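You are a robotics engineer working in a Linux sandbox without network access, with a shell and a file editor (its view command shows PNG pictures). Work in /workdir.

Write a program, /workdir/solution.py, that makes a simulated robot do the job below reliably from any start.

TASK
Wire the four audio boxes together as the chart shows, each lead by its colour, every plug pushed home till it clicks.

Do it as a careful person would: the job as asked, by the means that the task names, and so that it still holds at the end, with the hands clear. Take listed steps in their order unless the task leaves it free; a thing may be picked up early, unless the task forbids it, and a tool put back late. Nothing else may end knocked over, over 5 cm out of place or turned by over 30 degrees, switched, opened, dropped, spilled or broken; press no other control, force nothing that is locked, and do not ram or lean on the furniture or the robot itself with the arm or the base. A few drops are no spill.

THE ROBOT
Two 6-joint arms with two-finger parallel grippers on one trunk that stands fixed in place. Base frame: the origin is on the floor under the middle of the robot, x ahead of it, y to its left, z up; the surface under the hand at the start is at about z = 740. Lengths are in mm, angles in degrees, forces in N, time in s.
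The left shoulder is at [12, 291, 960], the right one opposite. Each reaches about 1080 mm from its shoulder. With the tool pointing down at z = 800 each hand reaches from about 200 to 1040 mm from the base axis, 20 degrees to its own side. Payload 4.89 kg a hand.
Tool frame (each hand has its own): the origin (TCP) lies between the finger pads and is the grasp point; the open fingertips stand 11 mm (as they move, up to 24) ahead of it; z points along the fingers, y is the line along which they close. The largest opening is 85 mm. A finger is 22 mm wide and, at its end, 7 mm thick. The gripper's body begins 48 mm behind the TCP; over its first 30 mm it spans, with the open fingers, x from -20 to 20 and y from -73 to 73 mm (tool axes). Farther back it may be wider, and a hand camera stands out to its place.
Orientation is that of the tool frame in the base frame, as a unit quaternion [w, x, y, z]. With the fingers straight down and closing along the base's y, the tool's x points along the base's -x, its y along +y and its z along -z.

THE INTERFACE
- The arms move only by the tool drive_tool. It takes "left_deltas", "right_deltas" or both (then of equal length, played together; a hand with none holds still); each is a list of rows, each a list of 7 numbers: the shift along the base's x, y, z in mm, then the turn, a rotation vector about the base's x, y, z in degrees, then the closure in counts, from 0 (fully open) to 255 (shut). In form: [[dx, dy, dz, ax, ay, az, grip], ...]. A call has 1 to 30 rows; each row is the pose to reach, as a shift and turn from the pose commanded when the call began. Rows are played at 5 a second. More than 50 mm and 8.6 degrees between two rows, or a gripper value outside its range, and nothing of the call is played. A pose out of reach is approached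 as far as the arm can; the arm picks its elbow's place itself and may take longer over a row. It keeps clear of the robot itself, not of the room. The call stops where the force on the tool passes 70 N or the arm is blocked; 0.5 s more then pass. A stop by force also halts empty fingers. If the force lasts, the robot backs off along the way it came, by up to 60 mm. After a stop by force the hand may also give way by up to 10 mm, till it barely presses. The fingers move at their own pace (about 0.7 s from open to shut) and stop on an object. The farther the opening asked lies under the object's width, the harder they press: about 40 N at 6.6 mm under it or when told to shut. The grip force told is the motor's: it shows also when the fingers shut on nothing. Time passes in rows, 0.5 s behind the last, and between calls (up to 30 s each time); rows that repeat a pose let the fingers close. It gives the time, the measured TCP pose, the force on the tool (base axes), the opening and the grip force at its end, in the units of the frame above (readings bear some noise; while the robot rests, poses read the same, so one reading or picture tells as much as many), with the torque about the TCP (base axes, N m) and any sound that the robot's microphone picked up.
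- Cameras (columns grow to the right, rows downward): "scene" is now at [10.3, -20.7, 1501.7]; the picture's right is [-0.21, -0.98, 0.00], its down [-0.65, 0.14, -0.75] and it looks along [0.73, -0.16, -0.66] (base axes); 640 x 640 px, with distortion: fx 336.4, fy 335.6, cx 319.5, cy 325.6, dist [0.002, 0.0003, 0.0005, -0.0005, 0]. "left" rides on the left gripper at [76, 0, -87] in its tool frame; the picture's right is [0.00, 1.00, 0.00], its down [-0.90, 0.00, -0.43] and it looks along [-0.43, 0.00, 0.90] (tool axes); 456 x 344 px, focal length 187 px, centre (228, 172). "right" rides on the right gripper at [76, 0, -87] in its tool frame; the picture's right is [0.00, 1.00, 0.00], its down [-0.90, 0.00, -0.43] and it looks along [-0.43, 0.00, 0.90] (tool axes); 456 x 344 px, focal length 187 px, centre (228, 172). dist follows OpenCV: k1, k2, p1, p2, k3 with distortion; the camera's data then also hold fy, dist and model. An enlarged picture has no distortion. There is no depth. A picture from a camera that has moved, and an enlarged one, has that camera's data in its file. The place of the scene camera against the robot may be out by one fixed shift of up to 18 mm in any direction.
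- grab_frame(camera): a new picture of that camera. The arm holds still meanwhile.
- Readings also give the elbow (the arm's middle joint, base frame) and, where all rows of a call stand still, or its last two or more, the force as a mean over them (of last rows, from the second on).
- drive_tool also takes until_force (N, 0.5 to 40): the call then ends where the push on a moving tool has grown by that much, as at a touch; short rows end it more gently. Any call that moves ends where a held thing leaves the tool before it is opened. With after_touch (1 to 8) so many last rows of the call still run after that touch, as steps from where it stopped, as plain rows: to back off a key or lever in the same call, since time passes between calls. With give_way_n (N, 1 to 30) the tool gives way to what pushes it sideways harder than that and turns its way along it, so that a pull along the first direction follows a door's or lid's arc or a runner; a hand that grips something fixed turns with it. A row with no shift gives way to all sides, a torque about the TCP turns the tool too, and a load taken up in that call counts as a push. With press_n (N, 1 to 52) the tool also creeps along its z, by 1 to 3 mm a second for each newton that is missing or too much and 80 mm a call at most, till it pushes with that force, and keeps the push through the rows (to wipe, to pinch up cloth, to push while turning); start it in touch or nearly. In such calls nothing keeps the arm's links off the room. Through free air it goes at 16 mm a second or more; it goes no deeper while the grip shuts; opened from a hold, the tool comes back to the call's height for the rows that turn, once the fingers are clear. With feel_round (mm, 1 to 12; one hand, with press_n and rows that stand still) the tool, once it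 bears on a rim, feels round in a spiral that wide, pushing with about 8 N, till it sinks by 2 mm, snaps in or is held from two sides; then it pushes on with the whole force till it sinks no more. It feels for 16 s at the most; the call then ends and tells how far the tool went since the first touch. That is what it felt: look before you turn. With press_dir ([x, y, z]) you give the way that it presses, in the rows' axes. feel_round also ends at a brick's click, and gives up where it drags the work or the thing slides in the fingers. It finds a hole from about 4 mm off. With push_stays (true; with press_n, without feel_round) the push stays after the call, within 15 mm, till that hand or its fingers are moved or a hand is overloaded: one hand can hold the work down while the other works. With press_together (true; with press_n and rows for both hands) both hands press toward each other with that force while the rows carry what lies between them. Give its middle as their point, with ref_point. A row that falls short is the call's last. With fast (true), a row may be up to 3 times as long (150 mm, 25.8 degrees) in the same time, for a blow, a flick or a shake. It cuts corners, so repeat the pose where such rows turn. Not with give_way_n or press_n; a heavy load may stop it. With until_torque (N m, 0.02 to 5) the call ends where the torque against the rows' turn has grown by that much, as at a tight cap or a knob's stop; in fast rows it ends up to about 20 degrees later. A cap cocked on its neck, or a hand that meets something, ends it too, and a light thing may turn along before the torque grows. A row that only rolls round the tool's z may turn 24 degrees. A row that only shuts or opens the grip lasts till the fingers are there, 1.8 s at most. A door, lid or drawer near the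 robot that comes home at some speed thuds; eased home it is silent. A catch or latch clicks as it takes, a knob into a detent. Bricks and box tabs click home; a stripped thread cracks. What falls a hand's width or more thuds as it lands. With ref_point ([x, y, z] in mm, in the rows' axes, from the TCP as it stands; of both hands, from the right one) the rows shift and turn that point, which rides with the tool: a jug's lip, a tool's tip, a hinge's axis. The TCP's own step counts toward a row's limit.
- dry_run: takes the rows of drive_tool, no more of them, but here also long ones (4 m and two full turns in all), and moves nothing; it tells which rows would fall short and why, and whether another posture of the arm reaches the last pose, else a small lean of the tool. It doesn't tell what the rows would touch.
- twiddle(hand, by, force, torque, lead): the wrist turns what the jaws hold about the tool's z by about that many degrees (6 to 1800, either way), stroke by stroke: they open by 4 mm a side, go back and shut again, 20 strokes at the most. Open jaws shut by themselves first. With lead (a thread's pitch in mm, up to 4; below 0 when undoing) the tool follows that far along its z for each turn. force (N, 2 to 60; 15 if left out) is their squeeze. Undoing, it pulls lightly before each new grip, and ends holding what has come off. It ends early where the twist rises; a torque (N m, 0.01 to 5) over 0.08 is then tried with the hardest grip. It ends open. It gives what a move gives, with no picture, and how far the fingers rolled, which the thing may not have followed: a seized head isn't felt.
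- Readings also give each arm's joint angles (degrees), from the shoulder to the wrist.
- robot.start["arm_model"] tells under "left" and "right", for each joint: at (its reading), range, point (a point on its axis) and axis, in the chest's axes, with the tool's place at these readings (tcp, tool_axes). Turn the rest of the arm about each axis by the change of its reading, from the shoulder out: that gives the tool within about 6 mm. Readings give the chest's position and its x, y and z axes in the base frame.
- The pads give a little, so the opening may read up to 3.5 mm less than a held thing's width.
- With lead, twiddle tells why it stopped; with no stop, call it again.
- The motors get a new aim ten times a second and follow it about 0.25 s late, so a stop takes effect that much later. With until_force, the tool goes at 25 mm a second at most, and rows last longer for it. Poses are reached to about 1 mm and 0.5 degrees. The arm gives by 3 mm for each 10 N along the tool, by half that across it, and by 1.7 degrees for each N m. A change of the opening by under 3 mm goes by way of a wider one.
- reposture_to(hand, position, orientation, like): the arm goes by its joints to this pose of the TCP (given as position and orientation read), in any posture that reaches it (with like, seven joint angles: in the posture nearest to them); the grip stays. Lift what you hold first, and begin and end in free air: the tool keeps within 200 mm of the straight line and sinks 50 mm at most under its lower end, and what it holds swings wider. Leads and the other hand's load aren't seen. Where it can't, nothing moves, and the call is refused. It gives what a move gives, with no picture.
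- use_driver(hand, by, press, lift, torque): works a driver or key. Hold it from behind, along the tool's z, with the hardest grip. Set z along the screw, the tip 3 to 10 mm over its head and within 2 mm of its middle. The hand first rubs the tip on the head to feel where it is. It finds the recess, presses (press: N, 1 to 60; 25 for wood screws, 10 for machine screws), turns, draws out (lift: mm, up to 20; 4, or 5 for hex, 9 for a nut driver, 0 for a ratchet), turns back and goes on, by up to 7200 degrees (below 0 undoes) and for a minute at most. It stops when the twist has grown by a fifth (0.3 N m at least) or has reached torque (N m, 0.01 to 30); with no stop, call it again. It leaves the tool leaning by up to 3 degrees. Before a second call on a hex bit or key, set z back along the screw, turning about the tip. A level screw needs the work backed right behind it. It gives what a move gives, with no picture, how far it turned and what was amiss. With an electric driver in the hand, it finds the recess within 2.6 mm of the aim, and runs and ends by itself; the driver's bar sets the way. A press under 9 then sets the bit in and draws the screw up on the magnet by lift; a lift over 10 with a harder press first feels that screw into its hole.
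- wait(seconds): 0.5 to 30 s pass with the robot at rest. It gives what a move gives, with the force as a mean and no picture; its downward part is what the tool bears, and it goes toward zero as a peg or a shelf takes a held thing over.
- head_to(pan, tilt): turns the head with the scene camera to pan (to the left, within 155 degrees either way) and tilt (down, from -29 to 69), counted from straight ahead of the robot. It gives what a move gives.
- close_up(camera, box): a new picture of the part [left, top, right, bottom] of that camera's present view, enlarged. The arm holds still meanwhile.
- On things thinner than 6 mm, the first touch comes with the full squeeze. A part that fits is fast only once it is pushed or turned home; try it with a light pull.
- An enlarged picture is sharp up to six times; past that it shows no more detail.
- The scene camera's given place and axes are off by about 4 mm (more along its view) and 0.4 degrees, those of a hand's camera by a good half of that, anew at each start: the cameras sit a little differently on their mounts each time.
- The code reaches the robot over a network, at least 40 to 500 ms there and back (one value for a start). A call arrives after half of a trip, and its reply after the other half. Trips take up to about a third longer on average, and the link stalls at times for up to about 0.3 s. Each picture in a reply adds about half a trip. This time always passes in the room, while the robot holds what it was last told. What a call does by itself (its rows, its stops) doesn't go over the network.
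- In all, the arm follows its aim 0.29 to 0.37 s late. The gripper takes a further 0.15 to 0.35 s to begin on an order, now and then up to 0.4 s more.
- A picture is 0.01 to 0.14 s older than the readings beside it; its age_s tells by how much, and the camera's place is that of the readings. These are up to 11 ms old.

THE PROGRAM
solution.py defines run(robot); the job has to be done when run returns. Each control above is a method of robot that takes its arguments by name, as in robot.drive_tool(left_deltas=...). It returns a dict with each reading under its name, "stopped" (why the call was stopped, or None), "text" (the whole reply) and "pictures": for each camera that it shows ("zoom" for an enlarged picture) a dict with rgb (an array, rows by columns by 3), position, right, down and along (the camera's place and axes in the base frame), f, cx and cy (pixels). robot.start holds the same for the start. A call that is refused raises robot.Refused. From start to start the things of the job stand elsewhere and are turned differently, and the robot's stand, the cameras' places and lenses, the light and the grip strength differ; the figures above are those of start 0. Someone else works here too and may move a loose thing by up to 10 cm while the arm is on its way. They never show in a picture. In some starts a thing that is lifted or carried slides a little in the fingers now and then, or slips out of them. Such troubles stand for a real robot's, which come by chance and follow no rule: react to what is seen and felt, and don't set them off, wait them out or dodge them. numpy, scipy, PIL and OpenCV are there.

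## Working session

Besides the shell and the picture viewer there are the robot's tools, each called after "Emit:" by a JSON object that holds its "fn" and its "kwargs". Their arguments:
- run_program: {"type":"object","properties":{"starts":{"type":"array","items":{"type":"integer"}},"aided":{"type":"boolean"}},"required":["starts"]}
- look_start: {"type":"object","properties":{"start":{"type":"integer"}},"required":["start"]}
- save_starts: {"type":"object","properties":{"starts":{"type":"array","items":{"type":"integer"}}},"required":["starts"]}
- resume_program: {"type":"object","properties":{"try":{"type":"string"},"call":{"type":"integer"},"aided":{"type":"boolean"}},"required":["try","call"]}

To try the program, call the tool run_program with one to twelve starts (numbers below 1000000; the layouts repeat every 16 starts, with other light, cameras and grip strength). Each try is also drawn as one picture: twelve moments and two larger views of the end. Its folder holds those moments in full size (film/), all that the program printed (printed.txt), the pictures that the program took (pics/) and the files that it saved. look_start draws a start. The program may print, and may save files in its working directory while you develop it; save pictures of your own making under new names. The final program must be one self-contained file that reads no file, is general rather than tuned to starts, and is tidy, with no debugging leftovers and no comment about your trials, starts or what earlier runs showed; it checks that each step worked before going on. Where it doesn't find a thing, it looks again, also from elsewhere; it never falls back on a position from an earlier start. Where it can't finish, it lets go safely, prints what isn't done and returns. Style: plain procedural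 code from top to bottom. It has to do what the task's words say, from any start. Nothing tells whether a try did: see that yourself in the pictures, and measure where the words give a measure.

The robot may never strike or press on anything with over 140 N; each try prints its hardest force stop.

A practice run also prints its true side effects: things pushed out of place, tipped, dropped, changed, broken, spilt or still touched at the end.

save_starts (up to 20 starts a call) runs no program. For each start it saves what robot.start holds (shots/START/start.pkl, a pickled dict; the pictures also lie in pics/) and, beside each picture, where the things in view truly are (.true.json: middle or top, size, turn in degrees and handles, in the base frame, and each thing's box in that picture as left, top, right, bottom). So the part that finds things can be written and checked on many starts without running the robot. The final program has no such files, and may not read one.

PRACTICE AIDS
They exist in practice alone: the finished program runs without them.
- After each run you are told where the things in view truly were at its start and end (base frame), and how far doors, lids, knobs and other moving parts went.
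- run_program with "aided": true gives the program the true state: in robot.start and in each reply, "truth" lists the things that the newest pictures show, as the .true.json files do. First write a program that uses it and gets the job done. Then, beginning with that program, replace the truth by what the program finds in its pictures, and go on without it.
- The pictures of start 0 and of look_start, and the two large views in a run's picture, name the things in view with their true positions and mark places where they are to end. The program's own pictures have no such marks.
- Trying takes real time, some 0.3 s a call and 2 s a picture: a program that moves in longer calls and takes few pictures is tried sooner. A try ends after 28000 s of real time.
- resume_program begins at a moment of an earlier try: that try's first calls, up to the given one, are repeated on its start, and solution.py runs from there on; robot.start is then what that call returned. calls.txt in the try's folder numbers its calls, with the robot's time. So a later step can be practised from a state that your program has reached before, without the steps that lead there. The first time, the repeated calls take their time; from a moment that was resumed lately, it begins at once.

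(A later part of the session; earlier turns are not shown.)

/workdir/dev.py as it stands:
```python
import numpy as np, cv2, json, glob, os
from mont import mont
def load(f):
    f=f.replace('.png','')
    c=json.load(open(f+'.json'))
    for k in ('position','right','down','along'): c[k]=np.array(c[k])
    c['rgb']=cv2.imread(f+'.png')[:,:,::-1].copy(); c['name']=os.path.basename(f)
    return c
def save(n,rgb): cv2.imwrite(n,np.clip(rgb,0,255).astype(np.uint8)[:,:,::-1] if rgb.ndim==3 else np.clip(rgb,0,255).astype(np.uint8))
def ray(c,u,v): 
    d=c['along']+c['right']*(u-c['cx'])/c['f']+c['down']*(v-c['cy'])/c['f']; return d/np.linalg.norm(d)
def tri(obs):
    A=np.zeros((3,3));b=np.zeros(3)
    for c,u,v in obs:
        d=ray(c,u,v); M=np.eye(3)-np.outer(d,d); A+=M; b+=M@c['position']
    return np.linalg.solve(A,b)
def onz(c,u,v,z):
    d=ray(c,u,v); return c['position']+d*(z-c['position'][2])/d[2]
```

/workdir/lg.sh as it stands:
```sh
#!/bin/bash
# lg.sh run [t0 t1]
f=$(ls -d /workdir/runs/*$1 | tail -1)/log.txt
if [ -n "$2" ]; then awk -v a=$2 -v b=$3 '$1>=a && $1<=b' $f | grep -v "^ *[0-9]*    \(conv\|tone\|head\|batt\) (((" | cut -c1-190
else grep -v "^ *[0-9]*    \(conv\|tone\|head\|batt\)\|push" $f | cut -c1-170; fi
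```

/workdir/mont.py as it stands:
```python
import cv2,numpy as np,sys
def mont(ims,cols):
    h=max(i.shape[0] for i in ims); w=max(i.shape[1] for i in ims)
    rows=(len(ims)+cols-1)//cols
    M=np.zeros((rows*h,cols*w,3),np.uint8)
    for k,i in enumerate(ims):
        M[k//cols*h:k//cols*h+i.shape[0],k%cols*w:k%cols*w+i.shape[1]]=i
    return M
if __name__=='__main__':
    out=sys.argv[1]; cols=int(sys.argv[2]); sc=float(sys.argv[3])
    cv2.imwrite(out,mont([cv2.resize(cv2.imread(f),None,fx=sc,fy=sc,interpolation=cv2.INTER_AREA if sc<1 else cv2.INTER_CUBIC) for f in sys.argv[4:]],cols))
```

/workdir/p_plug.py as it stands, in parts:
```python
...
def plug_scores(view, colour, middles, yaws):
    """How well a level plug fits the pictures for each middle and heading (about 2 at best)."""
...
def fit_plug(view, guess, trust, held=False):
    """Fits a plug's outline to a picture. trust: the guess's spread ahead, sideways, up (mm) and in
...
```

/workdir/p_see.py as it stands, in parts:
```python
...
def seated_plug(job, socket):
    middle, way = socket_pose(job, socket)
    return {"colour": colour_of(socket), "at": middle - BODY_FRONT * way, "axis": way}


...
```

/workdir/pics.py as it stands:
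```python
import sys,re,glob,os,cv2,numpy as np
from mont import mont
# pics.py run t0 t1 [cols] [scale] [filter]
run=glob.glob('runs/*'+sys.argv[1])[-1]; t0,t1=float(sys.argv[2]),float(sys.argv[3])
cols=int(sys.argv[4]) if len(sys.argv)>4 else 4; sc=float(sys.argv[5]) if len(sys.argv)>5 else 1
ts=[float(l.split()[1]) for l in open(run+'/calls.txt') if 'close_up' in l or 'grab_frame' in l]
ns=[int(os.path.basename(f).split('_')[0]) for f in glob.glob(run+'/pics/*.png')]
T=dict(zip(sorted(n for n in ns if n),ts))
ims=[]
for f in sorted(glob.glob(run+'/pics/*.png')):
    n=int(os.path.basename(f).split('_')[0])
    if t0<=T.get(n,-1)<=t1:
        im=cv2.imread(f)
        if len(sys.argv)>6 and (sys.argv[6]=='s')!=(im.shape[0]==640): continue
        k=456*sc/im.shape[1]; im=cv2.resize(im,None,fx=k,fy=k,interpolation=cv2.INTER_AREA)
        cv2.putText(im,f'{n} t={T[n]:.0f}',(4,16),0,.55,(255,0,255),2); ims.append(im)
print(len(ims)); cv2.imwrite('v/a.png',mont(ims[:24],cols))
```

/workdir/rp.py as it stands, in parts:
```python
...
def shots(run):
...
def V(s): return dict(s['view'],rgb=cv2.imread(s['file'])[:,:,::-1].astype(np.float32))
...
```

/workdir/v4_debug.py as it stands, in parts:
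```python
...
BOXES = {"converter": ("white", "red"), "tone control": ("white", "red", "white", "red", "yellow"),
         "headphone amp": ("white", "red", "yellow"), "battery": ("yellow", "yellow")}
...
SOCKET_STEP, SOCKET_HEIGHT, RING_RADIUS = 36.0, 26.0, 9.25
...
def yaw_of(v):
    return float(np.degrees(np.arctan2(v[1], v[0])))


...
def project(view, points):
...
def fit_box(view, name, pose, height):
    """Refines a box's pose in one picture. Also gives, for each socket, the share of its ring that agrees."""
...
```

```bash
cd /workdir && ./lg.sh 028_start101 690 800 | cut -c1-170; python pics.py 028_start101 700 760 3 1.2 h
```

```text
 690    push 6.3 [-5.  5.  1.] 7
 691    push 10.3 [-6.  6.  2.] 8
 691   home True [-1.4  0.   0.3] 8
 706    tone (([-0.,  0.,  0.]), ([1. , 0.5, 0.4, 1. , 0.6]))
 706    head (([-0. ,  0.2,  0.2]), ([0.4, 0.3, 0.6]))
 706    conv (([0., 0., 0.]), ([1. , 0.2]))
 706    batt (([-0.,  0.,  0.]), ([0.6, 0.6]))
 706 survey 9 [('w', 2.0), ('w', 1.9), ('r', 1.7)]
 706   ends [(7, 1.7), (8, 1.7), (38, 0.7), (38, 0.7)]
 706 red s,d,yaw -9 33 45 -> ('tone control', 3) ['right', 22, 0, 658, -14]
 716   look [-1.1 -0.2 -0.4] z 6.6 dyaw -3 tilt 5 sc 1.63 fit 0.6
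 716   blocked False 547 -13
 728    stop: row 7 (right hand): the force on the tool changed by as much as was asked; the  {'until_force': 5}
 728    touch [-0.5  0.7  3.7]
 734   draw cord 0 394 51 to 45 51 short 3.7 w 0.3
 748    tone (([-0., -0., -0.]), ([1. , 0.5, 0.5, 1. , 0.6]))
 748    head (([-0.,  0.,  0.]), ([0.4, 0.3, 0.6]))
 748    conv (([-0. , -0. , -0.1]), ([1. , 0.2]))
 748    batt (([-0., -0., -0.]), ([0.6, 0.5]))
 748 survey 9 [('w', 2.0), ('w', 1.9), ('r', 1.7)]
 748   ends [(8, 1.7), (8, 1.7), (36, 0.8), (37, 0.7)]
 748 red s,d,yaw -9 31 47 -> ('tone control', 3) ['right', 29, 0, 623, -14]
 758   look [-0.1 -0.8 -2. ] z 5.0 dyaw 1 tilt 4 sc 1.63 fit 0.8
 758   crowded 487 slide 228 -35 room -13
 758   blocked False 228 -13
 770    stop: row 7 (right hand): the force on the tool changed by as much as was asked; the  {'until_force': 5}
 770    touch [-0.2 -0.3  3.4]
 776   draw cord 0 393 51 to 30 39 short 3.4 w 0.0
 790    tone (([-0.,  0.,  0.]), ([1. , 0.5, 0.5, 1. , 0.6]))
 790    head (([ 0.,  0., -0.]), ([0.4, 0.4, 0.6]))
 790    conv (([-0.,  0.,  0.]), ([1. , 0.2]))
 790    batt (([-0.,  0., -0.]), ([0.6, 0.5]))
 790 survey 9 [('w', 2.0), ('w', 1.9), ('r', 1.7)]
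 790   ends [(8, 1.7), (8, 1.7), (36, 0.7), (37, 0.7)]
 790 red s,d,yaw -9 31 47 -> ('tone control', 3) ['right', 29, 0, 623, -13]
 800   look [-0.5 -0.9 -1.1] z 5.9 dyaw 1 tilt 3 sc 1.62 fit 0.78
 800   crowded 480 slide 225 -35 room -13
 800   blocked False 225 -13
3
```

View /workdir/v/a.png

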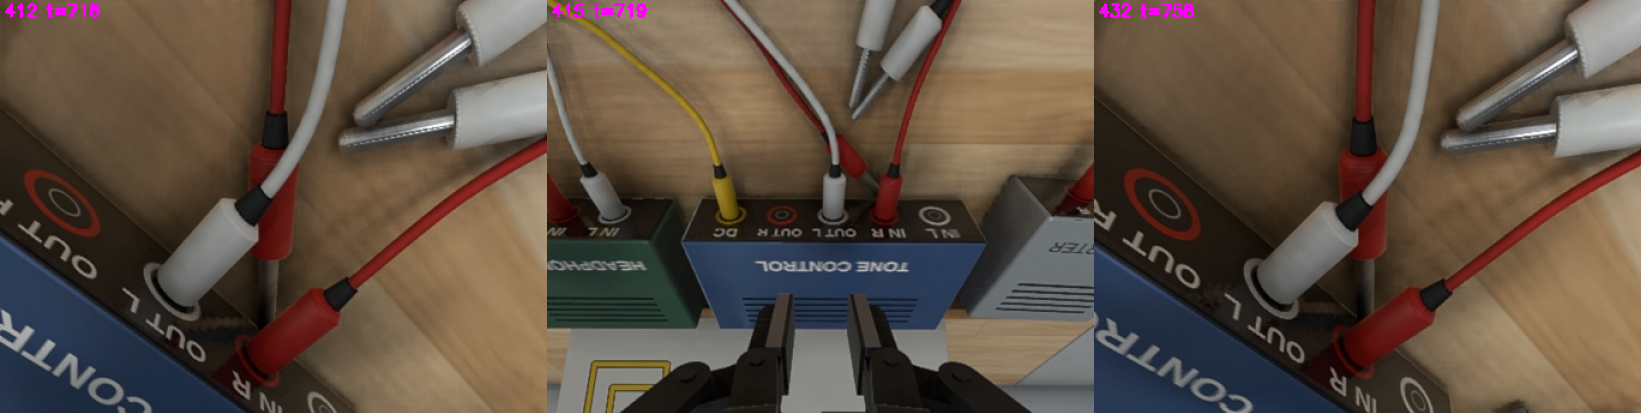

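```bash
cd /workdir && for r in runs/028*; do echo $r $(grep troubles $r/log.txt) "doubt:" $(grep -c doubtful $r/log.txt) "felt:" $(grep -c felt $r/log.txt) "homeFalse:" $(grep -c "home False" $r/log.txt) "pull:" $(grep -c "   pull" $r/log.txt) "off:" $(grep -c "   off" $r/log.txt) "boxNone:" $(grep -c "box None" $r/log.txt); done; grep -h "home True" runs/028*/log.txt | awk '{print $NF}' | sort -n | uniq -c | tr '\n' ' '; echo; ./lg.sh 028_start104 505 560; ./lg.sh 028_start101 552 610;  ./lg.sh 028_start101 1117 1155; cat t19.py | head -60
```

```text
runs/028_start100 812 troubles [0, 0, 0, 0, 0, 0, 1, 0, 0, 0, 1, 0] doubt: 0 felt: 0 homeFalse: 0 pull: 0 off: 0 boxNone: 0
runs/028_start101 1260 troubles [3, 0, 0, 0, 0, 0, 6, 3, 0, 0, 0, 0] doubt: 0 felt: 0 homeFalse: 0 pull: 2 off: 0 boxNone: 0
runs/028_start102 734 troubles [0, 0, 0, 0, 0, 0, 0, 0, 0, 0, 0, 0] doubt: 0 felt: 0 homeFalse: 0 pull: 0 off: 0 boxNone: 0
runs/028_start103 888 troubles [1, 0, 0, 0, 0, 0, 3, 0, 0, 0, 0, 0] doubt: 0 felt: 0 homeFalse: 0 pull: 0 off: 0 boxNone: 0
runs/028_start104 1002 troubles [1, 1, 0, 0, 0, 1, 0, 0, 0, 0, 1, 0] doubt: 0 felt: 0 homeFalse: 0 pull: 0 off: 0 boxNone: 0
runs/028_start105 849 troubles [0, 2, 0, 0, 0, 0, 0, 0, 0, 0, 0, 0] doubt: 0 felt: 0 homeFalse: 0 pull: 0 off: 0 boxNone: 0
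runs/028_start106 928 troubles [0, 0, 0, 0, 0, 0, 3, 0, 0, 0, 0, 0] doubt: 0 felt: 0 homeFalse: 0 pull: 0 off: 0 boxNone: 0
runs/028_start107 1198 troubles [1, 0, 0, 0, 2, 1, 0, 0, 0, 7, 0, 0] doubt: 0 felt: 0 homeFalse: 0 pull: 0 off: 0 boxNone: 0
runs/028_start96 1086 troubles [0, 0, 0, 0, 0, 1, 0, 0, 8, 0, 0, 0] doubt: 0 felt: 1 homeFalse: 1 pull: 0 off: 0 boxNone: 1
runs/028_start97 779 troubles [0, 0, 0, 0, 0, 0, 1, 0, 0, 0, 0, 0] doubt: 0 felt: 0 homeFalse: 0 pull: 0 off: 0 boxNone: 1
runs/028_start98 953 troubles [0, 2, 0, 0, 0, 0, 0, 0, 1, 0, 0, 0] doubt: 0 felt: 0 homeFalse: 0 pull: 0 off: 0 boxNone: 1
runs/028_start99 1086 troubles [0, 8, 0, 0, 0, 0, 0, 0, 0, 0, 0, 0] doubt: 7 felt: 0 homeFalse: 0 pull: 0 off: 0 boxNone: 0
      6 7      44 8      26 9      22 10      20 11      19 12       4 13       1 14       1 16       1 17 
 512    tone (([-0., -0.,  0.]), ([1. , 0.1, 0.4, 1. , 0.6]))
 512    head (([-0., -0.,  0.]), ([0.5, 1. , 1. ]))
 512    conv (([ 1. , -0.5, -0.8]), ([1. , 0.5]))
 512    batt (([ 0.,  0., -0.]), ([0.6, 1. ]))
 512 survey 6 [('r', 2.0), ('w', 2.0), ('r', 2.0), ('y', 2.0), ('y', 1.9), ('w', 1.5)]
 512 order [0, 5, 3] 8.4 [1.3 1.8]
 512 white s,d,yaw -105 91 -2 -> ('converter', 0) ['left', 35, 0, 768, 8]
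 524   look [-3.2  1.6 -0.4] z 6.6 dyaw 1 tilt 2 sc 2.05 fit 1.0
 529   grip [0, 0, 24, 0] False w 23.3
 544    tone (([-0., -0., -0.]), ([1. , 0.1, 0.4, 1. , 0.6]))
 544    head (([ 0., -0., -0.]), ([0.5, 1. , 1. ]))
 544    conv (([ 0.,  0., -0.]), ([1. , 0.5]))
 544    batt (([-0., -0.,  0.]), ([0.6, 1. ]))
 544 survey 6 [('r', 2.0), ('w', 2.0), ('r', 2.0), ('y', 2.0), ('y', 1.9), ('w', 1.5)]
 544 order [0, 5, 3] 9.2 [2.3 1.8]
 544 white s,d,yaw -60 95 2 -> ('tone control', 0) ['right', 22, 0, 717, 7]
 556   look [ 0.3  0.3 -0.2] z 6.8 dyaw -4 tilt 2 sc 1.89 fit 0.8
 556   blocked False 112 35
 552    tone (([-0.,  0., -0.]), ([1. , 0.5, 0.5, 1. , 0.6]))
 552    head (([-0.,  0., -0.]), ([0.4, 1. , 0.6]))
 552    conv (([-0. , -0.1,  0. ]), ([1. , 0.2]))
 552    batt (([-0.,  0., -0.]), ([0.6, 0.6]))
 552 survey 8 [('r', 2.0), ('r', 2.0), ('w', 1.9), ('w', 1.9)]
 552 order [3, 0] 8.7 [8.5 2.8]
 552 red s,d,yaw 70 108 -7 -> ('headphone amp', 1) ['right', 22, 0, 586, 7]
 562   look [-0.   1.2 -1.2] z 5.8 dyaw 0 tilt 3 sc 2.05 fit 0.88
 569   soft 12.8 4.7
 571   grip [0, 0, 24, 0] True w 12.8
 574    stop: row 6 (right hand): the force on the tool changed by as much as was asked; the  {'until_force': 3.5}
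 576    pull [2.7, -0.9, 0.2]
 581    stop: row 10 (right hand): the force on the tool changed by as much as was asked; the {'until_force': 3.5}
 585    stop: row 3 (right hand): the force on the tool changed by as much as was asked; the  {'until_force': 3.5}
 586    pull [1.9, -1.3, 0.1]
 591    stop: row 10 (right hand): the force on the tool changed by as much as was asked; the {'until_force': 3.5}
 608    tone (([-0.,  0.,  0.]), ([1. , 0.5, 0.5, 1. , 0.6]))
 608    head (([-0.,  0., -0.]), ([0.4, 1. , 0.6]))
 608    conv (([0., 0., 0.]), ([1. , 0.2]))
 608    batt (([-0.,  0., -0.]), ([0.6, 0.6]))
 608 survey 8 [('r', 2.0), ('r', 2.0), ('w', 1.9), ('w', 1.9)]
 608 order [3, 0] 10.3 [8.5 4. ]
 608 red s,d,yaw 61 124 -9 -> ('headphone amp', 1) ['right', 22, 0, 592, 7]
1117    tone (([-0.5, -0. ,  0.1]), ([0.3, 0.5, 0.5, 0.1, 0.6]))
1117    head (([-0., -0., -0.]), ([0.4, 0.4, 0.6]))
1117    conv (([ 0., -0.,  0.]), ([1. , 0.2]))
1117    batt (([-0., -0., -0.]), ([0.6, 0.5]))
1117 survey 11 [('w', 2.0)]
1117   ends [(3, 2.0), (2, 2.0), (41, 0.9)]
1117 white s,d,yaw -21 82 -75 -> ('converter', 0) ['left', 35, 0, 799, 4]
1128   look [-0.1  0.5  1.5] z 8.5 dyaw 6 tilt -7 sc 2.05 fit 0.98
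1135   soft 10.6 1.4
1137   grip [7, 2, 20, 2] True w 3.0
1152    tone (([0., 0., 0.]), ([0.3, 0.5, 0.5, 0.1, 0.6]))
1152    head (([0., 0., 0.]), ([0.4, 0.4, 0.6]))
1152    conv (([-0.,  0., -0.]), ([1. , 0.2]))
1152    batt (([0., 0., 0.]), ([0.6, 0.6]))
1152 survey 11 [('w', 1.9)]
1152   ends [(4, 1.9), (4, 1.9), (39, 1.2)]
1152 white s,d,yaw -9 74 -79 -> ('converter', 0) ['right', 15, 20, 781, 0]
# data: where the partner plug lands
import re,sys
from t18 import *
D=[]
for run in sorted(glob.glob('runs/011_*')+glob.glob('runs/018_*')+glob.glob('runs/020_*'))[int(sys.argv[1])::2]:
    S=shots(run[5:]); txt=open(run+'/log.txt').read()
    G=list(re.finditer(r'(\d+) (\w+) s,d,yaw (-?\d+) (-?\d+) (-?\d+) -> \(\'(.*?)\', (\d)\)',txt))
    for m,n in zip(G,G[1:]):
        sock=(m[6],int(m[7])); pair=wiring_of(sock)
        if (n[6],int(n[7]))!=pair[1-pair.index(sock)] or 'home True' not in txt[m.end():n.start()]: continue
        t=[x['t'] for x in S if x['cam']=='scene' and x['t']<int(m[1])+0.6][-1]; job,v=survey_view(S,t)
        if (n[6],int(n[7])) in job['seated']: continue
        pl=[p for p in loose_plugs(job,v) if p['colour']==m[2]]; f=lambda p:[distance_right(job,p['at']),distance_out(job,p['at']),wrap(yaw_of(p['axis'])-row_yaw(job))]
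        A=[int(x) for x in m.group(3,4,5)]
        for lead in leads_among(job,v,pl):
            for k in (0,1):
                if len(lead)==2 and np.hypot(*(np.array(f(lead[k]))-A)[:2])<5:
                    D.append([int(run[-2:]),WIRING.index(pair),pair.index(sock)]+A+f(lead[1-k])+f(seated_plug(job,sock))+[int(x) for x in n.group(3,4,5)])
np.save(f'v/land{sys.argv[1]}.npy',np.array(D))
```

```bash
cd /workdir && t=$(grep felt runs/028_start96/log.txt | awk '{print $1}'); ./lg.sh 028_start96 $((t-60)) $((t+60)) | cut -c1-260; grep felt runs/028_start96/log.txt | cut -c1-500; cat rp.py t18.py | head -70; cat t20.py
```

```text
 378    tone (([0.7, 1. , 0.1]), ([0.4, 1. , 1. , 0.2, 1. ]))
 378    head (([-0. ,  0.1, -0. ]), ([1. , 0.5, 0.6]))
 378    conv (([-0.,  0., -0.]), ([0.3, 1. ]))
 378    batt (([-0. ,  0.1, -0. ]), ([1. , 0.6]))
 378 survey 6 [('w', 2.0), ('r', 2.0), ('y', 2.0), ('y', 2.0), ('r', 1.9), ('w', 1.8)]
 378 order [2, 1, 4] 2.9 [0.5 1.9]
 378 white s,d,yaw 104 103 11 -> ('tone control', 2) ['right', 22, 0, 661, 7]
 387   look [ 0.7 -0.1 -1.9] z 5.1 dyaw 0 tilt -2 sc 2.05 fit 0.78
 394   soft 12.9 5.3
 396   grip [0, 0, 24, 0] True w 12.9
 408   box (([0.1, 0.9, 0.3]), ([0. , 0.4, 0.6, 0. , 0.6]))
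 408   held [0.6 0.6 0.8] [-0.  0. -1.] 1.0 1
 413    stop: row 4 (right hand): the force on the tool changed by as much as was asked; the  {'until_force': 11}
 413   in 3.0 [-0.8, -0.6, 0.6]
 413    push 0.0 [-1. -1.  1.] 0
 414    push 0.2 [-5.  5.  0.] 7
 416    push 0.3 [-11.  10.   1.] 15
 417    push 1.5 [-12.  11.   1.] 16
 418    push 3.7 [-12.  10.   2.] 16
 419    push 5.8 [-14.  11.   2.] 17
 427    stop: row 2 (right hand): it sank and bears again, or is held from two sides; the com {'press_n': 15, 'feel_round': 5, 'press_dir': [0.7066560444247335, -0.7075572308145746, 0.0]}
 427   felt [35.6  0.1  1.1] False clock: 427.4
 427    push 0.0 [-0.  0.  0.] 0
 428    push 0.1 [-8.  3.  1.] 8
 430    push 0.3 [-12.  11.   2.] 16
 431    push 0.6 [-16.  12.   1.] 20
 432    push 0.7 [-18.  16.   1.] 24
 433    push 0.8 [-22.  16.   1.] 27
 433   home False [ 6.4 -0.1  1.3] 27
 436    stop: row 6 (right hand): the force on the tool changed by as much as was asked; the  {'until_force': 4}
 440    push 0.0 [0. 1. 1.] 0
 441    push 0.1 [-4.  7. -0.] 8
 442    push 2.9 [-5.  8.  0.] 9
 442   home True [ 5.6 -1.   1.5] 9
 457    tone (([-0.1, -1.4,  0. ]), ([0.4, 1. , 0.1, 0.3, 1. ]))
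 457    head (([-0., -0.,  0.]), ([1. , 0.5, 0.6]))
 457    conv (([-0.1, -0.1, -0. ]), ([0.4, 1. ]))
 457    batt (([-0., -0., -0.]), ([1. , 0.6]))
 457 survey 7 [('r', 2.0), ('y', 2.0), ('y', 2.0), ('w', 2.0), ('r', 1.8)]
 457   ends [(7, 2.0), (7, 2.0), (49, 0.5), (18, 1.0)]
 457 white s,d,yaw 155 88 -35 -> ('headphone amp', 0) ['right', 22, 0, 564, 7]
 465   look [-0.4  0.2  0.5] z 7.5 dyaw 0 tilt 2 sc 1.85 fit 0.86
 465   blocked False 160 43
 481   draw relief 0 20 26 to 186 110 short 0.2 w 6.7
 427   felt [35.6  0.1  1.1] False clock: 427.4
# replay helpers
for f in ('p_head','p_geo','p_box','p_plug','p_arm','p_see','p_act','p_plan'): exec(open(f+'.py').read())
from dev import *
import pickle,time,sys,json
def say(job,*w,quiet=False): print(*w)
def shots(run):
    run=glob.glob('runs/*'+run)[-1]; out=[]
    files=sorted((f for f in glob.glob(run+'/pics/*_zoom.png')),key=lambda f:int(os.path.basename(f).split('_')[0]))
    with open(run+'/states.pkl','rb') as f:
        try:
            while 1:
                n,cam,v,job=pickle.load(f)
                while files:
                    file=files.pop(0); j=json.load(open(file[:-3]+'json'))
                    if abs(j['f']-v['f'])+abs(j['cx']-v['cx'])+abs(j['cy']-v['cy'])<0.5: break
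                out.append(dict(cam=cam,view=v,job=job,t=job['now']['clock'],file=file))
        except EOFError: pass
    return out
def V(s): return dict(s['view'],rgb=cv2.imread(s['file'])[:,:,::-1].astype(np.float32))
def at(S,t,cam=None): 
    S=[s for s in S if cam is None or (s['cam']=='scene')==(cam=='scene')]
    b=min(S,key=lambda s:abs(s['t']-t)); return [s for s in S if s['t']==b['t']]
# begun leads: new other_end against the plug that the run went for
import re,sys
from rp import *
import rp; rp.say=lambda job,*w,**k: LOG.append(w)
def survey_view(S,t):
    L=[x for x in S if x['cam']=='scene' and abs(x['t']-t)<1.1]; job=L[-1]['job']
    return job,merged([V(x) for x in L[:4]],row_point(job,-400,-60),row_yaw(job),(970,430))
if __name__=='__main__':
  for run in sys.argv[1:]:
    S=shots(run); txt=open(glob.glob('runs/*'+run)[-1]+'/log.txt').read(); out=[]; prev=None
    for m in re.finditer(r'(\d+) (\w+) s,d,yaw (-?\d+) (-?\d+) (-?\d+) -> \(\'(.*?)\', (\d)\)',txt):
        t=int(m[1]); sock=(m[6],int(m[7])); pair=wiring_of(sock); first=pair[1-pair.index(sock)]
        t=[x['t'] for x in S if x['cam']=='scene' and x['t']<t+0.6][-1]
        job,v=survey_view(S,t)
        if first not in job['seated'] or (run[-2:] in('80','81') and t>1200): continue
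        LOG=[]; t0=time.time(); pl=loose_plugs(job,v); p=other_end(job,v,pl,first); c=min(LOG[0][1],default=[99])[0]
        e=p and np.array([distance_right(job,p['at'])-int(m[3]),distance_out(job,p['at'])-int(m[4]),wrap(yaw_of(p['axis'])-row_yaw(job)-int(m[5]))])
        if p is None or abs(e[:2]).max()>3 or abs(e[2])>8 or c>20: print(run[-2:],round(t),m[2][0],m.group(3,4,5),'cost',round(c),'diff',p and e.round(),LOG[0][1],len(pl)+len(job['seated']),flush=True)
        out.append(round(c))
    print(run[-2:],out,round(time.time()-t0,1),flush=True)
import re,sys
from t18 import *
for run in sorted(glob.glob('runs/020_*'))[int(sys.argv[1])::2]:
    S=shots(run[5:]); txt=open(run+'/log.txt').read()
    G=list(re.finditer(r'(\d+) (\w+) s,d,yaw (-?\d+) (-?\d+) (-?\d+) -> \(\'(.*?)\', (\d)\)',txt))
    done=[]
    for m,n in zip(G,G[1:]+[None]):
        if 'home True' in txt[m.end():n.start() if n else None]: done.append((m[6],int(m[7])))
    firsts=done[::2]
    t=[x['t'] for x in S if x['cam']=='scene' and x['t']<int(G[0][1])+0.6][-1]; job,v=survey_view(S,t); LOG=[]; rp.say=lambda job,*w,**k: LOG.append(w)
    t0=time.time(); next_step(job,v,loose_plugs(job,v)); oc,order,costs=job['oc']
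    def show(order,ends=None):
        out=[]
        for k,p in enumerate(order):
            c=costs[p][0]+sum(costs[p][1][e] for e in order[:k]); e=ends[k] if ends else c.argmin()
            out.append((f"{WIRING.index(p)}{'LR'[e]}",c[e]))
        return out
    tr=eval(re.search(r'troubles (.*)',txt)[1])
    old=show([wiring_of(s) for s in firsts],[wiring_of(s).index(s) for s in firsts]); new=show(order)
    print(run[-2:],'old',' '.join(f"{a}:{c:.1f}({sum(tr[2*int(a[0]):2*int(a[0])+2])})" for a,c in old),f"={sum(c for a,c in old):.1f}",'| new',' '.join(f"{a}:{c:.1f}" for a,c in new),f"={sum(c for a,c in new):.1f}",round(time.time()-t0,1))
```

```bash
cd /workdir && cat > t21.py <<'EOF'
import sys
from rp import *
for run in sorted(glob.glob('runs/020_*')+glob.glob('runs/028_*'))[int(sys.argv[1])::2]:
    S=shots(run[5:]); L=[x for x in S if x['cam']=='scene'][-4:]; job=L[-1]['job']; views=[V(x) for x in L]
    out=[]
    for name,pose in job['boxes'].items():
        middle = np.r_[pose[:2], job["table"] + SOCKET_HEIGHT]
        view = min(views[1:], key=lambda v: abs(project(v, middle)[0] - v["rgb"].shape[1] / 2))
        for k in range(len(BOXES[name])):
            if (name,k) not in job['seated']: continue
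            plug, offsets = seated_plug(job, (name,k)), np.arange(-30.0, 6.0,.5)
            sc = plug_scores(view, plug["colour"], plug["at"] + np.outer(offsets, plug["axis"]), [yaw_of(plug["axis"])])[:,0]
            f=fit_plug(view,dict(plug,at=plug['at']+plug['axis']*np.clip(offsets[sc.argmax()],-4,0)),np.array([4,.5,.2,1,1]))
            out.append(f"{offsets[sc.argmax()]:.1f}/{(f['at']-plug['at'])@plug['axis']:.1f}({f['fit']:.1f})")
    print(run[-3:],' '.join(out),flush=True)
EOF
python t21.py 0 > x.txt & python t21.py 1 > y.txt; wait; cat x.txt y.txt
```

```text
t80 1.0/-0.3(1.0) 2.0/-1.4(0.8) 3.0/-0.3(0.8) 3.0/-0.7(1.0) -2.0/-2.2(0.6) 3.5/-0.5(0.9) 3.5/-0.4(1.0) 1.0/-0.4(0.9) 2.0/-1.1(0.8) -2.0/-1.8(1.0) -1.5/-0.8(1.0)
t82 1.0/-0.2(1.0) 2.5/-0.2(0.8) 1.0/-1.1(1.0) 3.0/0.1(0.9) -2.0/-1.3(1.0) 1.5/-1.9(1.0) 2.5/-0.5(0.8) -2.0/-1.6(1.0) 0.5/-0.5(1.0) 1.5/-0.5(0.8) -2.0/-1.4(1.0) 3.0/-0.4(1.0)
t85 0.0/-0.9(0.9) 1.5/-1.1(0.8) 1.0/-0.6(1.0) 2.0/-0.5(0.9) 2.0/-0.0(1.0) 1.0/-0.4(1.0) 1.5/-1.8(0.9) -2.0/-1.2(1.0) -0.5/-1.1(0.8) 0.5/-1.4(0.9) 3.5/-0.2(1.0) 3.0/-0.4(1.0)
t87 2.0/-0.7(0.9) 2.5/-0.5(0.7) -1.5/-1.1(1.0) 2.5/-0.4(0.9) -0.5/-0.3(1.0) 2.5/-0.5(0.9) 3.0/-0.5(0.9) -1.5/-1.2(1.0) 1.5/-0.4(0.9) 1.5/-1.7(0.8) 4.5/0.1(1.0) -1.0/-0.7(0.9)
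t90 -0.5/-1.7(0.9) -3.0/-2.8(0.7) -2.5/-2.3(0.9) 1.0/-1.4(0.8) 2.0/-1.0(0.9) -0.5/-0.4(1.0) 3.0/-0.3(0.9) 3.5/-0.4(1.0) 0.0/-0.4(0.8) 1.5/-1.2(0.8) 3.5/-0.4(0.9) 0.0/-0.2(0.9)
t94 -1.5/-2.4(0.9) 0.5/-0.9(0.9) -1.0/-1.0(1.0) 1.0/-1.2(0.9) 1.0/-1.7(1.0) 0.0/0.5(0.6) 3.0/0.3(0.9) 2.5/-0.4(1.0) -0.5/-0.4(0.9) 1.0/-0.4(0.6) 2.5/-0.2(1.0) 3.0/-0.3(1.0)
100 0.0/-0.8(0.8) 2.0/-0.7(0.7) 1.0/-0.1(0.9) 3.0/0.2(0.7) 3.0/0.4(0.9) 1.5/-0.5(0.9) 3.0/-0.2(0.9) 2.5/-0.4(1.0) 1.0/-0.6(0.8) 1.5/-1.2(0.8) -1.5/-0.9(1.0) 3.0/-0.2(1.0)
102 0.5/-1.7(1.0) 1.0/-1.5(0.8) 0.0/-1.3(1.0) 2.0/-0.5(0.8) 1.5/-0.3(1.0) 1.0/-0.2(1.0) 1.5/-1.8(0.8) 2.5/-0.2(1.0) 2.5/-0.5(0.9) 1.5/-0.0(0.8) 2.5/-0.1(1.0) 2.5/-0.1(1.0)
104 1.5/-0.4(1.0) 2.0/-0.4(0.8) 2.0/-0.8(1.0) 2.5/-0.3(0.9) 3.0/-0.4(1.0) 1.0/-0.8(1.0) 2.5/-0.4(0.9) 2.5/0.0(1.0) 0.5/-0.4(1.0) 2.0/-0.6(0.8) -3.5/-1.5(0.9) 2.0/-1.5(1.0)
106 0.0/-0.9(0.9) 1.0/-2.2(0.9) -2.5/-2.4(1.0) 1.5/-1.8(0.9) 2.0/-1.6(1.0) 2.5/-1.0(1.0) 2.5/-0.8(0.9) 3.5/-0.3(1.0) 2.5/-1.3(0.8) 1.5/-0.3(0.9) -1.5/-0.6(1.0) 4.0/0.2(1.0)
t96 1.0/-0.5(0.9) 2.5/-0.1(0.8) 1.5/-0.4(1.0) 2.5/-0.5(0.9) 3.0/-0.3(1.0) 2.0/-0.4(1.0) -2.0/-1.9(0.9) 3.5/-0.5(1.0) 0.0/-1.3(0.8) 1.0/-1.3(0.8) 3.5/-0.4(1.0) 3.5/-0.4(1.0)
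t98 0.0/0.0(1.0) 1.5/-1.0(0.8) -0.5/-0.7(1.0) 2.0/-1.3(0.9) -2.0/-1.7(1.0) -2.0/-1.6(1.0) 2.5/-0.6(0.9) 3.0/-0.5(1.0) 0.0/-0.3(0.9) 1.5/-1.0(0.8) -1.0/-1.3(1.0) 3.5/-0.3(1.0)
t81 1.5/-0.3(0.9) 1.5/-0.7(0.8) 2.5/-0.3(0.9) 2.0/-0.7(0.9) 1.5/-1.6(0.9) 1.5/-1.2(0.8) -2.0/-1.5(0.9) 2.5/-0.5(0.9) 1.0/-1.0(0.7) 3.5/-0.2(1.0) 3.0/-0.3(1.0)
t83 4.5/1.4(0.8) 3.0/-0.0(0.6) 2.0/0.5(0.8) 3.0/-0.2(0.8) 0.0/-0.6(0.8) -1.5/-1.8(0.8) 2.0/-0.6(0.8) 3.0/-0.5(0.8) 1.0/-0.6(0.7) 2.0/-1.1(0.7) 0.0/-0.8(0.8) 3.0/-0.5(0.9)
t86 0.0/-0.1(1.0) 2.0/-0.2(0.8) 1.0/-0.5(1.0) 2.0/-0.6(0.8) 2.0/-0.5(1.0) 0.5/-0.5(1.0) 2.0/-1.4(0.9) 2.5/-0.3(1.0) -0.5/-0.3(0.8) 1.5/-0.3(0.9) 2.0/-0.4(1.0) 2.5/-0.3(1.0)
t88 0.5/-1.7(0.9) 1.0/-0.7(0.8) -2.5/-2.1(1.0) 1.5/-1.2(0.9) 2.5/-0.5(1.0) -2.0/-1.7(1.0) 2.5/-0.2(0.9) 2.5/-0.2(1.0) 0.5/-0.2(1.0) 1.5/-1.3(0.8) 3.5/-0.2(1.0) 3.5/-0.0(1.0)
t91 2.5/1.2(0.9) 3.0/1.3(0.8) 1.5/0.5(1.0) 2.5/-0.0(0.8) 2.0/-0.3(1.0) 1.0/-1.4(1.0) 2.5/-0.5(0.9) 2.5/-0.4(1.0) 4.5/2.0(0.2) 5.0/3.5(0.2) 2.5/-0.3(1.0) 3.0/-0.3(1.0)
t95 2.5/-0.8(1.0) 2.5/-0.9(0.8) 1.5/0.2(1.0) 4.0/0.3(0.9) 5.0/1.2(0.9) 2.5/-0.6(1.0) -1.5/-2.0(0.9) -0.5/-0.5(1.0) 1.0/-0.4(1.0) 2.0/-1.7(0.8) -2.5/-2.2(1.0) -0.5/-0.3(1.0)
101 0.5/-0.5(1.0) 0.5/-1.7(0.7) -2.0/-1.6(0.9) 2.0/-0.9(0.7) 2.5/-0.4(0.9) 1.5/-1.0(1.0) 1.5/-0.9(0.8) -1.0/-0.7(1.0) 1.5/-0.0(0.8) 2.0/-0.0(0.7) 0.0/-0.4(0.9) 0.0/-0.4(0.9)
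103 1.5/-0.5(0.9) 1.0/-1.9(0.8) 1.0/-0.6(0.9) 2.5/-0.6(0.9) -2.0/-1.9(1.0) -1.0/-0.6(1.0) 2.5/-1.2(0.8) -2.0/-2.0(0.9) 3.0/1.6(0.9) 4.5/1.4(0.8) -1.0/-0.5(1.0) -1.0/-1.3(0.9)
105 -0.5/-0.7(1.0) 0.5/-1.1(0.9) -1.0/-0.8(0.9) 1.0/-1.9(0.7) 1.5/-0.8(1.0) -2.0/-1.7(1.0) 2.0/-0.9(0.8) 2.5/-0.4(1.0) 0.0/-0.2(0.9) 1.5/-0.5(0.8) 3.0/-0.3(1.0) 3.0/-0.5(1.0)
107 0.5/-1.2(1.0) 1.0/-1.4(0.8) 0.5/-1.6(1.0) 1.0/-1.7(0.8) -1.5/-3.0(1.0) 1.0/-1.0(1.0) 2.5/-0.8(0.9) 2.0/-1.2(1.0) 1.5/-0.1(0.9) 1.5/-0.4(0.9) -1.5/-0.9(1.0) -2.0/-1.4(1.0)
t97 2.5/-0.7(1.0) -2.5/-2.2(0.8) 0.5/-1.5(0.9) 2.0/-1.1(0.8) 1.5/-1.3(1.0) 1.5/-0.8(1.0) 1.5/-1.6(0.9) -2.5/-1.8(1.0) 0.0/-1.3(0.8) 2.0/-0.5(0.7) -0.5/-0.4(1.0) -1.0/-0.4(1.0)
t99 0.5/-0.2(0.9) -6.0/-5.5(0.8) -1.5/-1.1(0.9) 2.5/-0.5(0.9) 2.5/0.1(1.0) -1.0/-0.5(1.0) 2.0/-1.1(0.8) 3.0/-0.5(1.0) 1.0/-0.3(1.0) 2.0/-0.5(0.8) 5.0/1.1(1.0) 4.5/0.8(1.0)
```

```bash
cd /workdir && cat > t22.py <<'EOF'
import sys,re
from rp import *
def offs(L):
    job=L[-1]['job']; views=[V(x) for x in L]; out={}
    for name,pose in job['boxes'].items():
        middle = np.r_[pose[:2], job["table"] + SOCKET_HEIGHT]
        view = min(views[1:4], key=lambda v: abs(project(v, middle)[0] - v["rgb"].shape[1] / 2))
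        pose=fit_box(view,name,pose,middle[2])[0]; job['boxes'][name]=pose
        for k in range(len(BOXES[name])):
            if (name,k) not in job['seated']: continue
            plug=seated_plug(job,(name,k))
            f=fit_plug(view,dict(plug,at=plug['at']-plug['axis']*1.5),np.array([4,.5,.2,1,1]))
            out[(name,k)]=(f['at']-plug['at'])@plug['axis']
    return out
for run in sorted(glob.glob('runs/028_*'))[int(sys.argv[1])::2]:
    S=shots(run[5:]); txt=open(run+'/log.txt').read()
    sc=[x for x in S if x['cam']=='scene']; last=offs(sc[-4:])
    G=list(re.finditer(r'(\d+) (\w+) s,d,yaw (-?\d+) (-?\d+) (-?\d+) -> \(\'(.*?)\', (\d)\)',txt))
    for m,n in zip(G,G[1:]+[None]):
        seg=txt[m.end():n.start() if n else None]; h=re.search(r'(\d+)   home True \[ *(\S+) .*\] (\d+)',seg)
        if h:
            sock=(m[6],int(m[7])); L=[x for x in sc if x['t']>int(h[1])][:4]
            P=re.findall(r'push (\S+) .*\] (-?\d+)',seg)[-3:]
            print(run[-3:],m[2][0],sock[0][:4],sock[1],h[2],h[3],'after %.1f end %.1f'%(offs(L)[sock],last[sock]),P,flush=True)
EOF
python t22.py 0 > x.txt & python t22.py 1 > y.txt; wait; cat x.txt y.txt | grep -v " y " | sort -k5 -n | awk 'NR%2==0' | tr -d "'(),"; echo; cat x.txt y.txt | grep " y " | sort -k5 -n | awk 'NR%2==0'| tr -d "'(),"
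```

```text
101 w tone 2 -1.7 9 after -1.5 end -1.7 [2.8 7 6.5 9 10.0 9]
102 r head 1 -1.6 8 after -1.6 end -1.8 [2.5 7 6.6 8 9.3 8]
t97 r head 1 -1.6 8 after -1.0 end -1.5 [3.6 8 7.0 8 10.4 8]
103 r conv 1 -1.5 8 after -1.2 end 1.4 [3.1 8 6.6 8 10.1 8]
101 r head 1 -1.4 8 after -0.8 end -1.0 [2.9 8 6.3 7 10.3 8]
105 r tone 3 -1.4 9 after -1.4 end -1.5 [4.0 8 6.4 8 9.8 9]
107 r tone 3 -1.4 8 after -0.5 end -0.5 [3.7 8 7.9 8 11.0 8]
102 w tone 0 -1.3 8 after -1.3 end -1.7 [1.2 10 6.2 9 10.0 8]
103 w tone 2 -1.3 8 after -0.3 end -0.5 [3.5 8 6.6 8 10.3 8]
101 r tone 1 -1.2 8 after -1.3 end -1.7 [2.8 9 6.9 8 9.8 8]
105 r head 1 -1.2 8 after -0.9 end -0.9 [3.3 8 7.3 9 10.3 8]
106 r tone 1 -1.1 12 after -1.4 end -1.5 [2.2 12 7.3 11 11.2 12]
t96 w tone 0 -1.1 13 after -0.5 end -0.5 [4.8 9 7.7 9 10.7 13]
103 r head 1 -1. 9 after -1.3 end -1.1 [3.1 8 6.2 9 10.0 9]
105 r conv 1 -1. 9 after -0.6 end -0.5 [3.6 8 7.2 9 10.9 9]
106 r head 1 -1. 8 after -0.7 end -0.7 [2.8 8 6.0 8 10.5 8]
t96 r conv 1 -1. 12 after -0.4 end -0.3 [4.5 8 7.9 10 11.3 12]
102 r tone 1 -0.9 8 after -1.3 end -1.4 [3.3 8 6.9 8 10.2 8]
100 w conv 0 -0.8 8 after -0.7 end -0.6 [2.8 8 6.3 9 10.5 8]
t99 r head 1 -0.8 9 after -0.7 end -1.2 [3.9 8 7.0 8 9.9 9]
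103 r tone 3 -0.7 10 after -0.5 end -0.6 [4.6 8 7.8 8 10.4 10]
107 r conv 1 -0.7 10 after -0.2 end -0.5 [3.8 9 7.4 8 10.4 10]
t96 w conv 0 -0.7 11 after -0.3 end -0.2 [6.8 7 10.3 7 12.1 11]
104 r conv 1 -0.6 12 after -0.7 end -0.6 [4.7 10 6.8 11 10.8 12]
107 r head 1 -0.6 9 after -0.2 end -0.7 [4.3 8 7.4 8 10.8 9]
t98 w conv 0 -0.6 9 after -0.3 end -0.3 [4.0 8 7.7 8 10.8 9]
107 w tone 2 -0.5 8 after -0.7 end -0.5 [4.0 8 6.9 8 11.0 8]
104 w conv 0 -0.4 10 after -0.4 end -0.4 [2.8 8 6.8 8 10.5 10]
102 w conv 0 -0.3 12 after -0.4 end -0.5 [5.3 11 9.4 12 12.0 12]
106 w conv 0 -0.3 9 after -0.9 end -1.3 [5.2 8 8.7 9 12.4 9]
100 w tone 2 -0.2 10 after -0.1 end -0.4 [5.7 8 9.0 8 11.7 10]
t98 r tone 1 -0.2 11 after -0.1 end -0.7 [3.9 9 7.9 10 11.0 11]
104 r head 1 -0.1 9 after -0.4 end -0.4 [3.8 9 6.5 8 10.3 9]
100 r conv 1 -0. 7 after -1.1 end -1.2 [3.4 8 6.6 8 10.6 7]
104 r tone 1 0.1 12 after -0.1 end -0.4 [3.9 8 7.6 8 10.9 12]
t98 r tone 3 0.1 11 after -0.1 end -0.6 [6.1 9 10.1 8 12.4 11]
102 w head 0 0.2 11 after -0.2 end -0.3 [6.6 8 9.5 6 11.7 11]
100 r tone 1 0.3 14 after 0.0 end -0.5 [6.2 10 9.8 9 11.5 14]
103 w conv 0 0.3 11 after 1.6 end 1.6 [8.4 9 12.1 9 13.6 11]
100 r tone 3 0.4 11 after -0.5 end -0.5 [5.0 11 8.8 10 12.4 11]
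t97 w tone 0 0.4 11 after -0.2 end -0.4 [6.2 10 9.8 10 12.6 11]
t99 w head 0 0.4 11 after -0.5 end -0.5 [5.5 7 9.3 8 11.5 11]
t99 r tone 3 0.6 12 after -0.4 end -0.5 [6.0 9 9.4 8 12.2 12]
t98 w tone 0 0.8 12 after -0.1 end -0.1 [7.1 10 10.0 9 12.4 12]
104 r tone 3 1. 8 after -0.3 end -0.4 [5.6 8 9.5 8 12.3 8]
t97 r tone 3 1.3 11 after -0.2 end -0.4 [5.2 8 8.9 8 11.7 11]
101 r conv 1 2.4 11 after -0.5 end -0.0 [6.4 9 9.5 9 13.5 11]
104 w head 0 6.4 9 after -0.6 end -0.8 [9.8 11 14.1 12 17.4 9]

107 y batt 1 -1.7 8 after -1.4 end -1.4 [0.0 4 2.0 8 6.1 8]
103 y batt 1 -1.5 7 after -1.2 end -1.3 [0.0 5 1.2 8 5.0 7]
t97 y head 2 -1.4 7 after -1.4 end -1.8 [0.0 3 2.1 7 5.8 7]
107 y head 2 -0.9 8 after -0.9 end -1.2 [0.0 5 2.3 9 6.4 8]
100 y head 2 -0.8 8 after -0.5 end -0.5 [0.0 4 1.4 9 6.2 8]
105 y tone 4 -0.4 11 after -0.3 end -0.4 [2.2 7 5.1 8 7.5 11]
103 y batt 0 -0.1 10 after -0.6 end -0.5 [2.2 7 3.6 11 7.7 10]
101 y tone 4 0. 11 after -0.4 end -0.4 [2.3 7 5.4 9 7.4 11]
t96 y head 2 0. 10 after -0.2 end -0.5 [2.5 7 5.2 8 7.8 10]
101 y batt 1 0.2 13 after -0.3 end -0.5 [2.1 7 5.7 8 7.6 13]
t97 y tone 4 0.2 11 after -0.2 end -0.7 [2.0 6 4.0 11 7.7 11]
105 y batt 1 0.3 12 after -0.6 end -0.5 [2.1 7 4.6 7 7.4 12]
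t96 y batt 0 0.3 10 after -0.2 end -0.4 [2.1 5 3.9 10 8.2 10]
102 y batt 0 0.5 10 after -0.0 end -0.1 [2.1 6 4.9 8 7.5 10]
t99 y batt 0 0.5 8 after 0.2 end 0.2 [2.5 6 4.0 10 7.6 8]
t96 y batt 1 0.6 9 after 0.1 end -0.4 [2.3 4 3.9 11 8.0 9]
t98 y batt 1 0.6 9 after -0.1 end -0.3 [2.4 6 4.0 10 8.0 9]
101 y batt 0 0.8 12 after -0.3 end -0.4 [2.1 7 5.5 8 8.3 12]
100 y batt 0 0.9 11 after -0.2 end -1.0 [1.8 6 3.7 11 7.6 11]
102 y head 2 0.9 11 after -0.3 end -0.2 [2.7 7 5.7 8 8.1 11]
t98 y tone 4 0.9 8 after -0.6 end -0.8 [2.5 4 4.5 8 8.8 8]
t99 y batt 1 1.2 9 after 0.2 end -0.0 [2.5 6 4.0 11 8.1 9]
104 y head 2 1.5 10 after 0.1 end -0.0 [2.5 8 6.1 9 8.1 10]
100 y batt 1 1.6 11 after -0.1 end -0.4 [2.1 8 5.6 8 8.1 11]
```

```bash
cd /workdir && python pics.py 028_start99 595 905 4 1.0 h
```

```text
16
```

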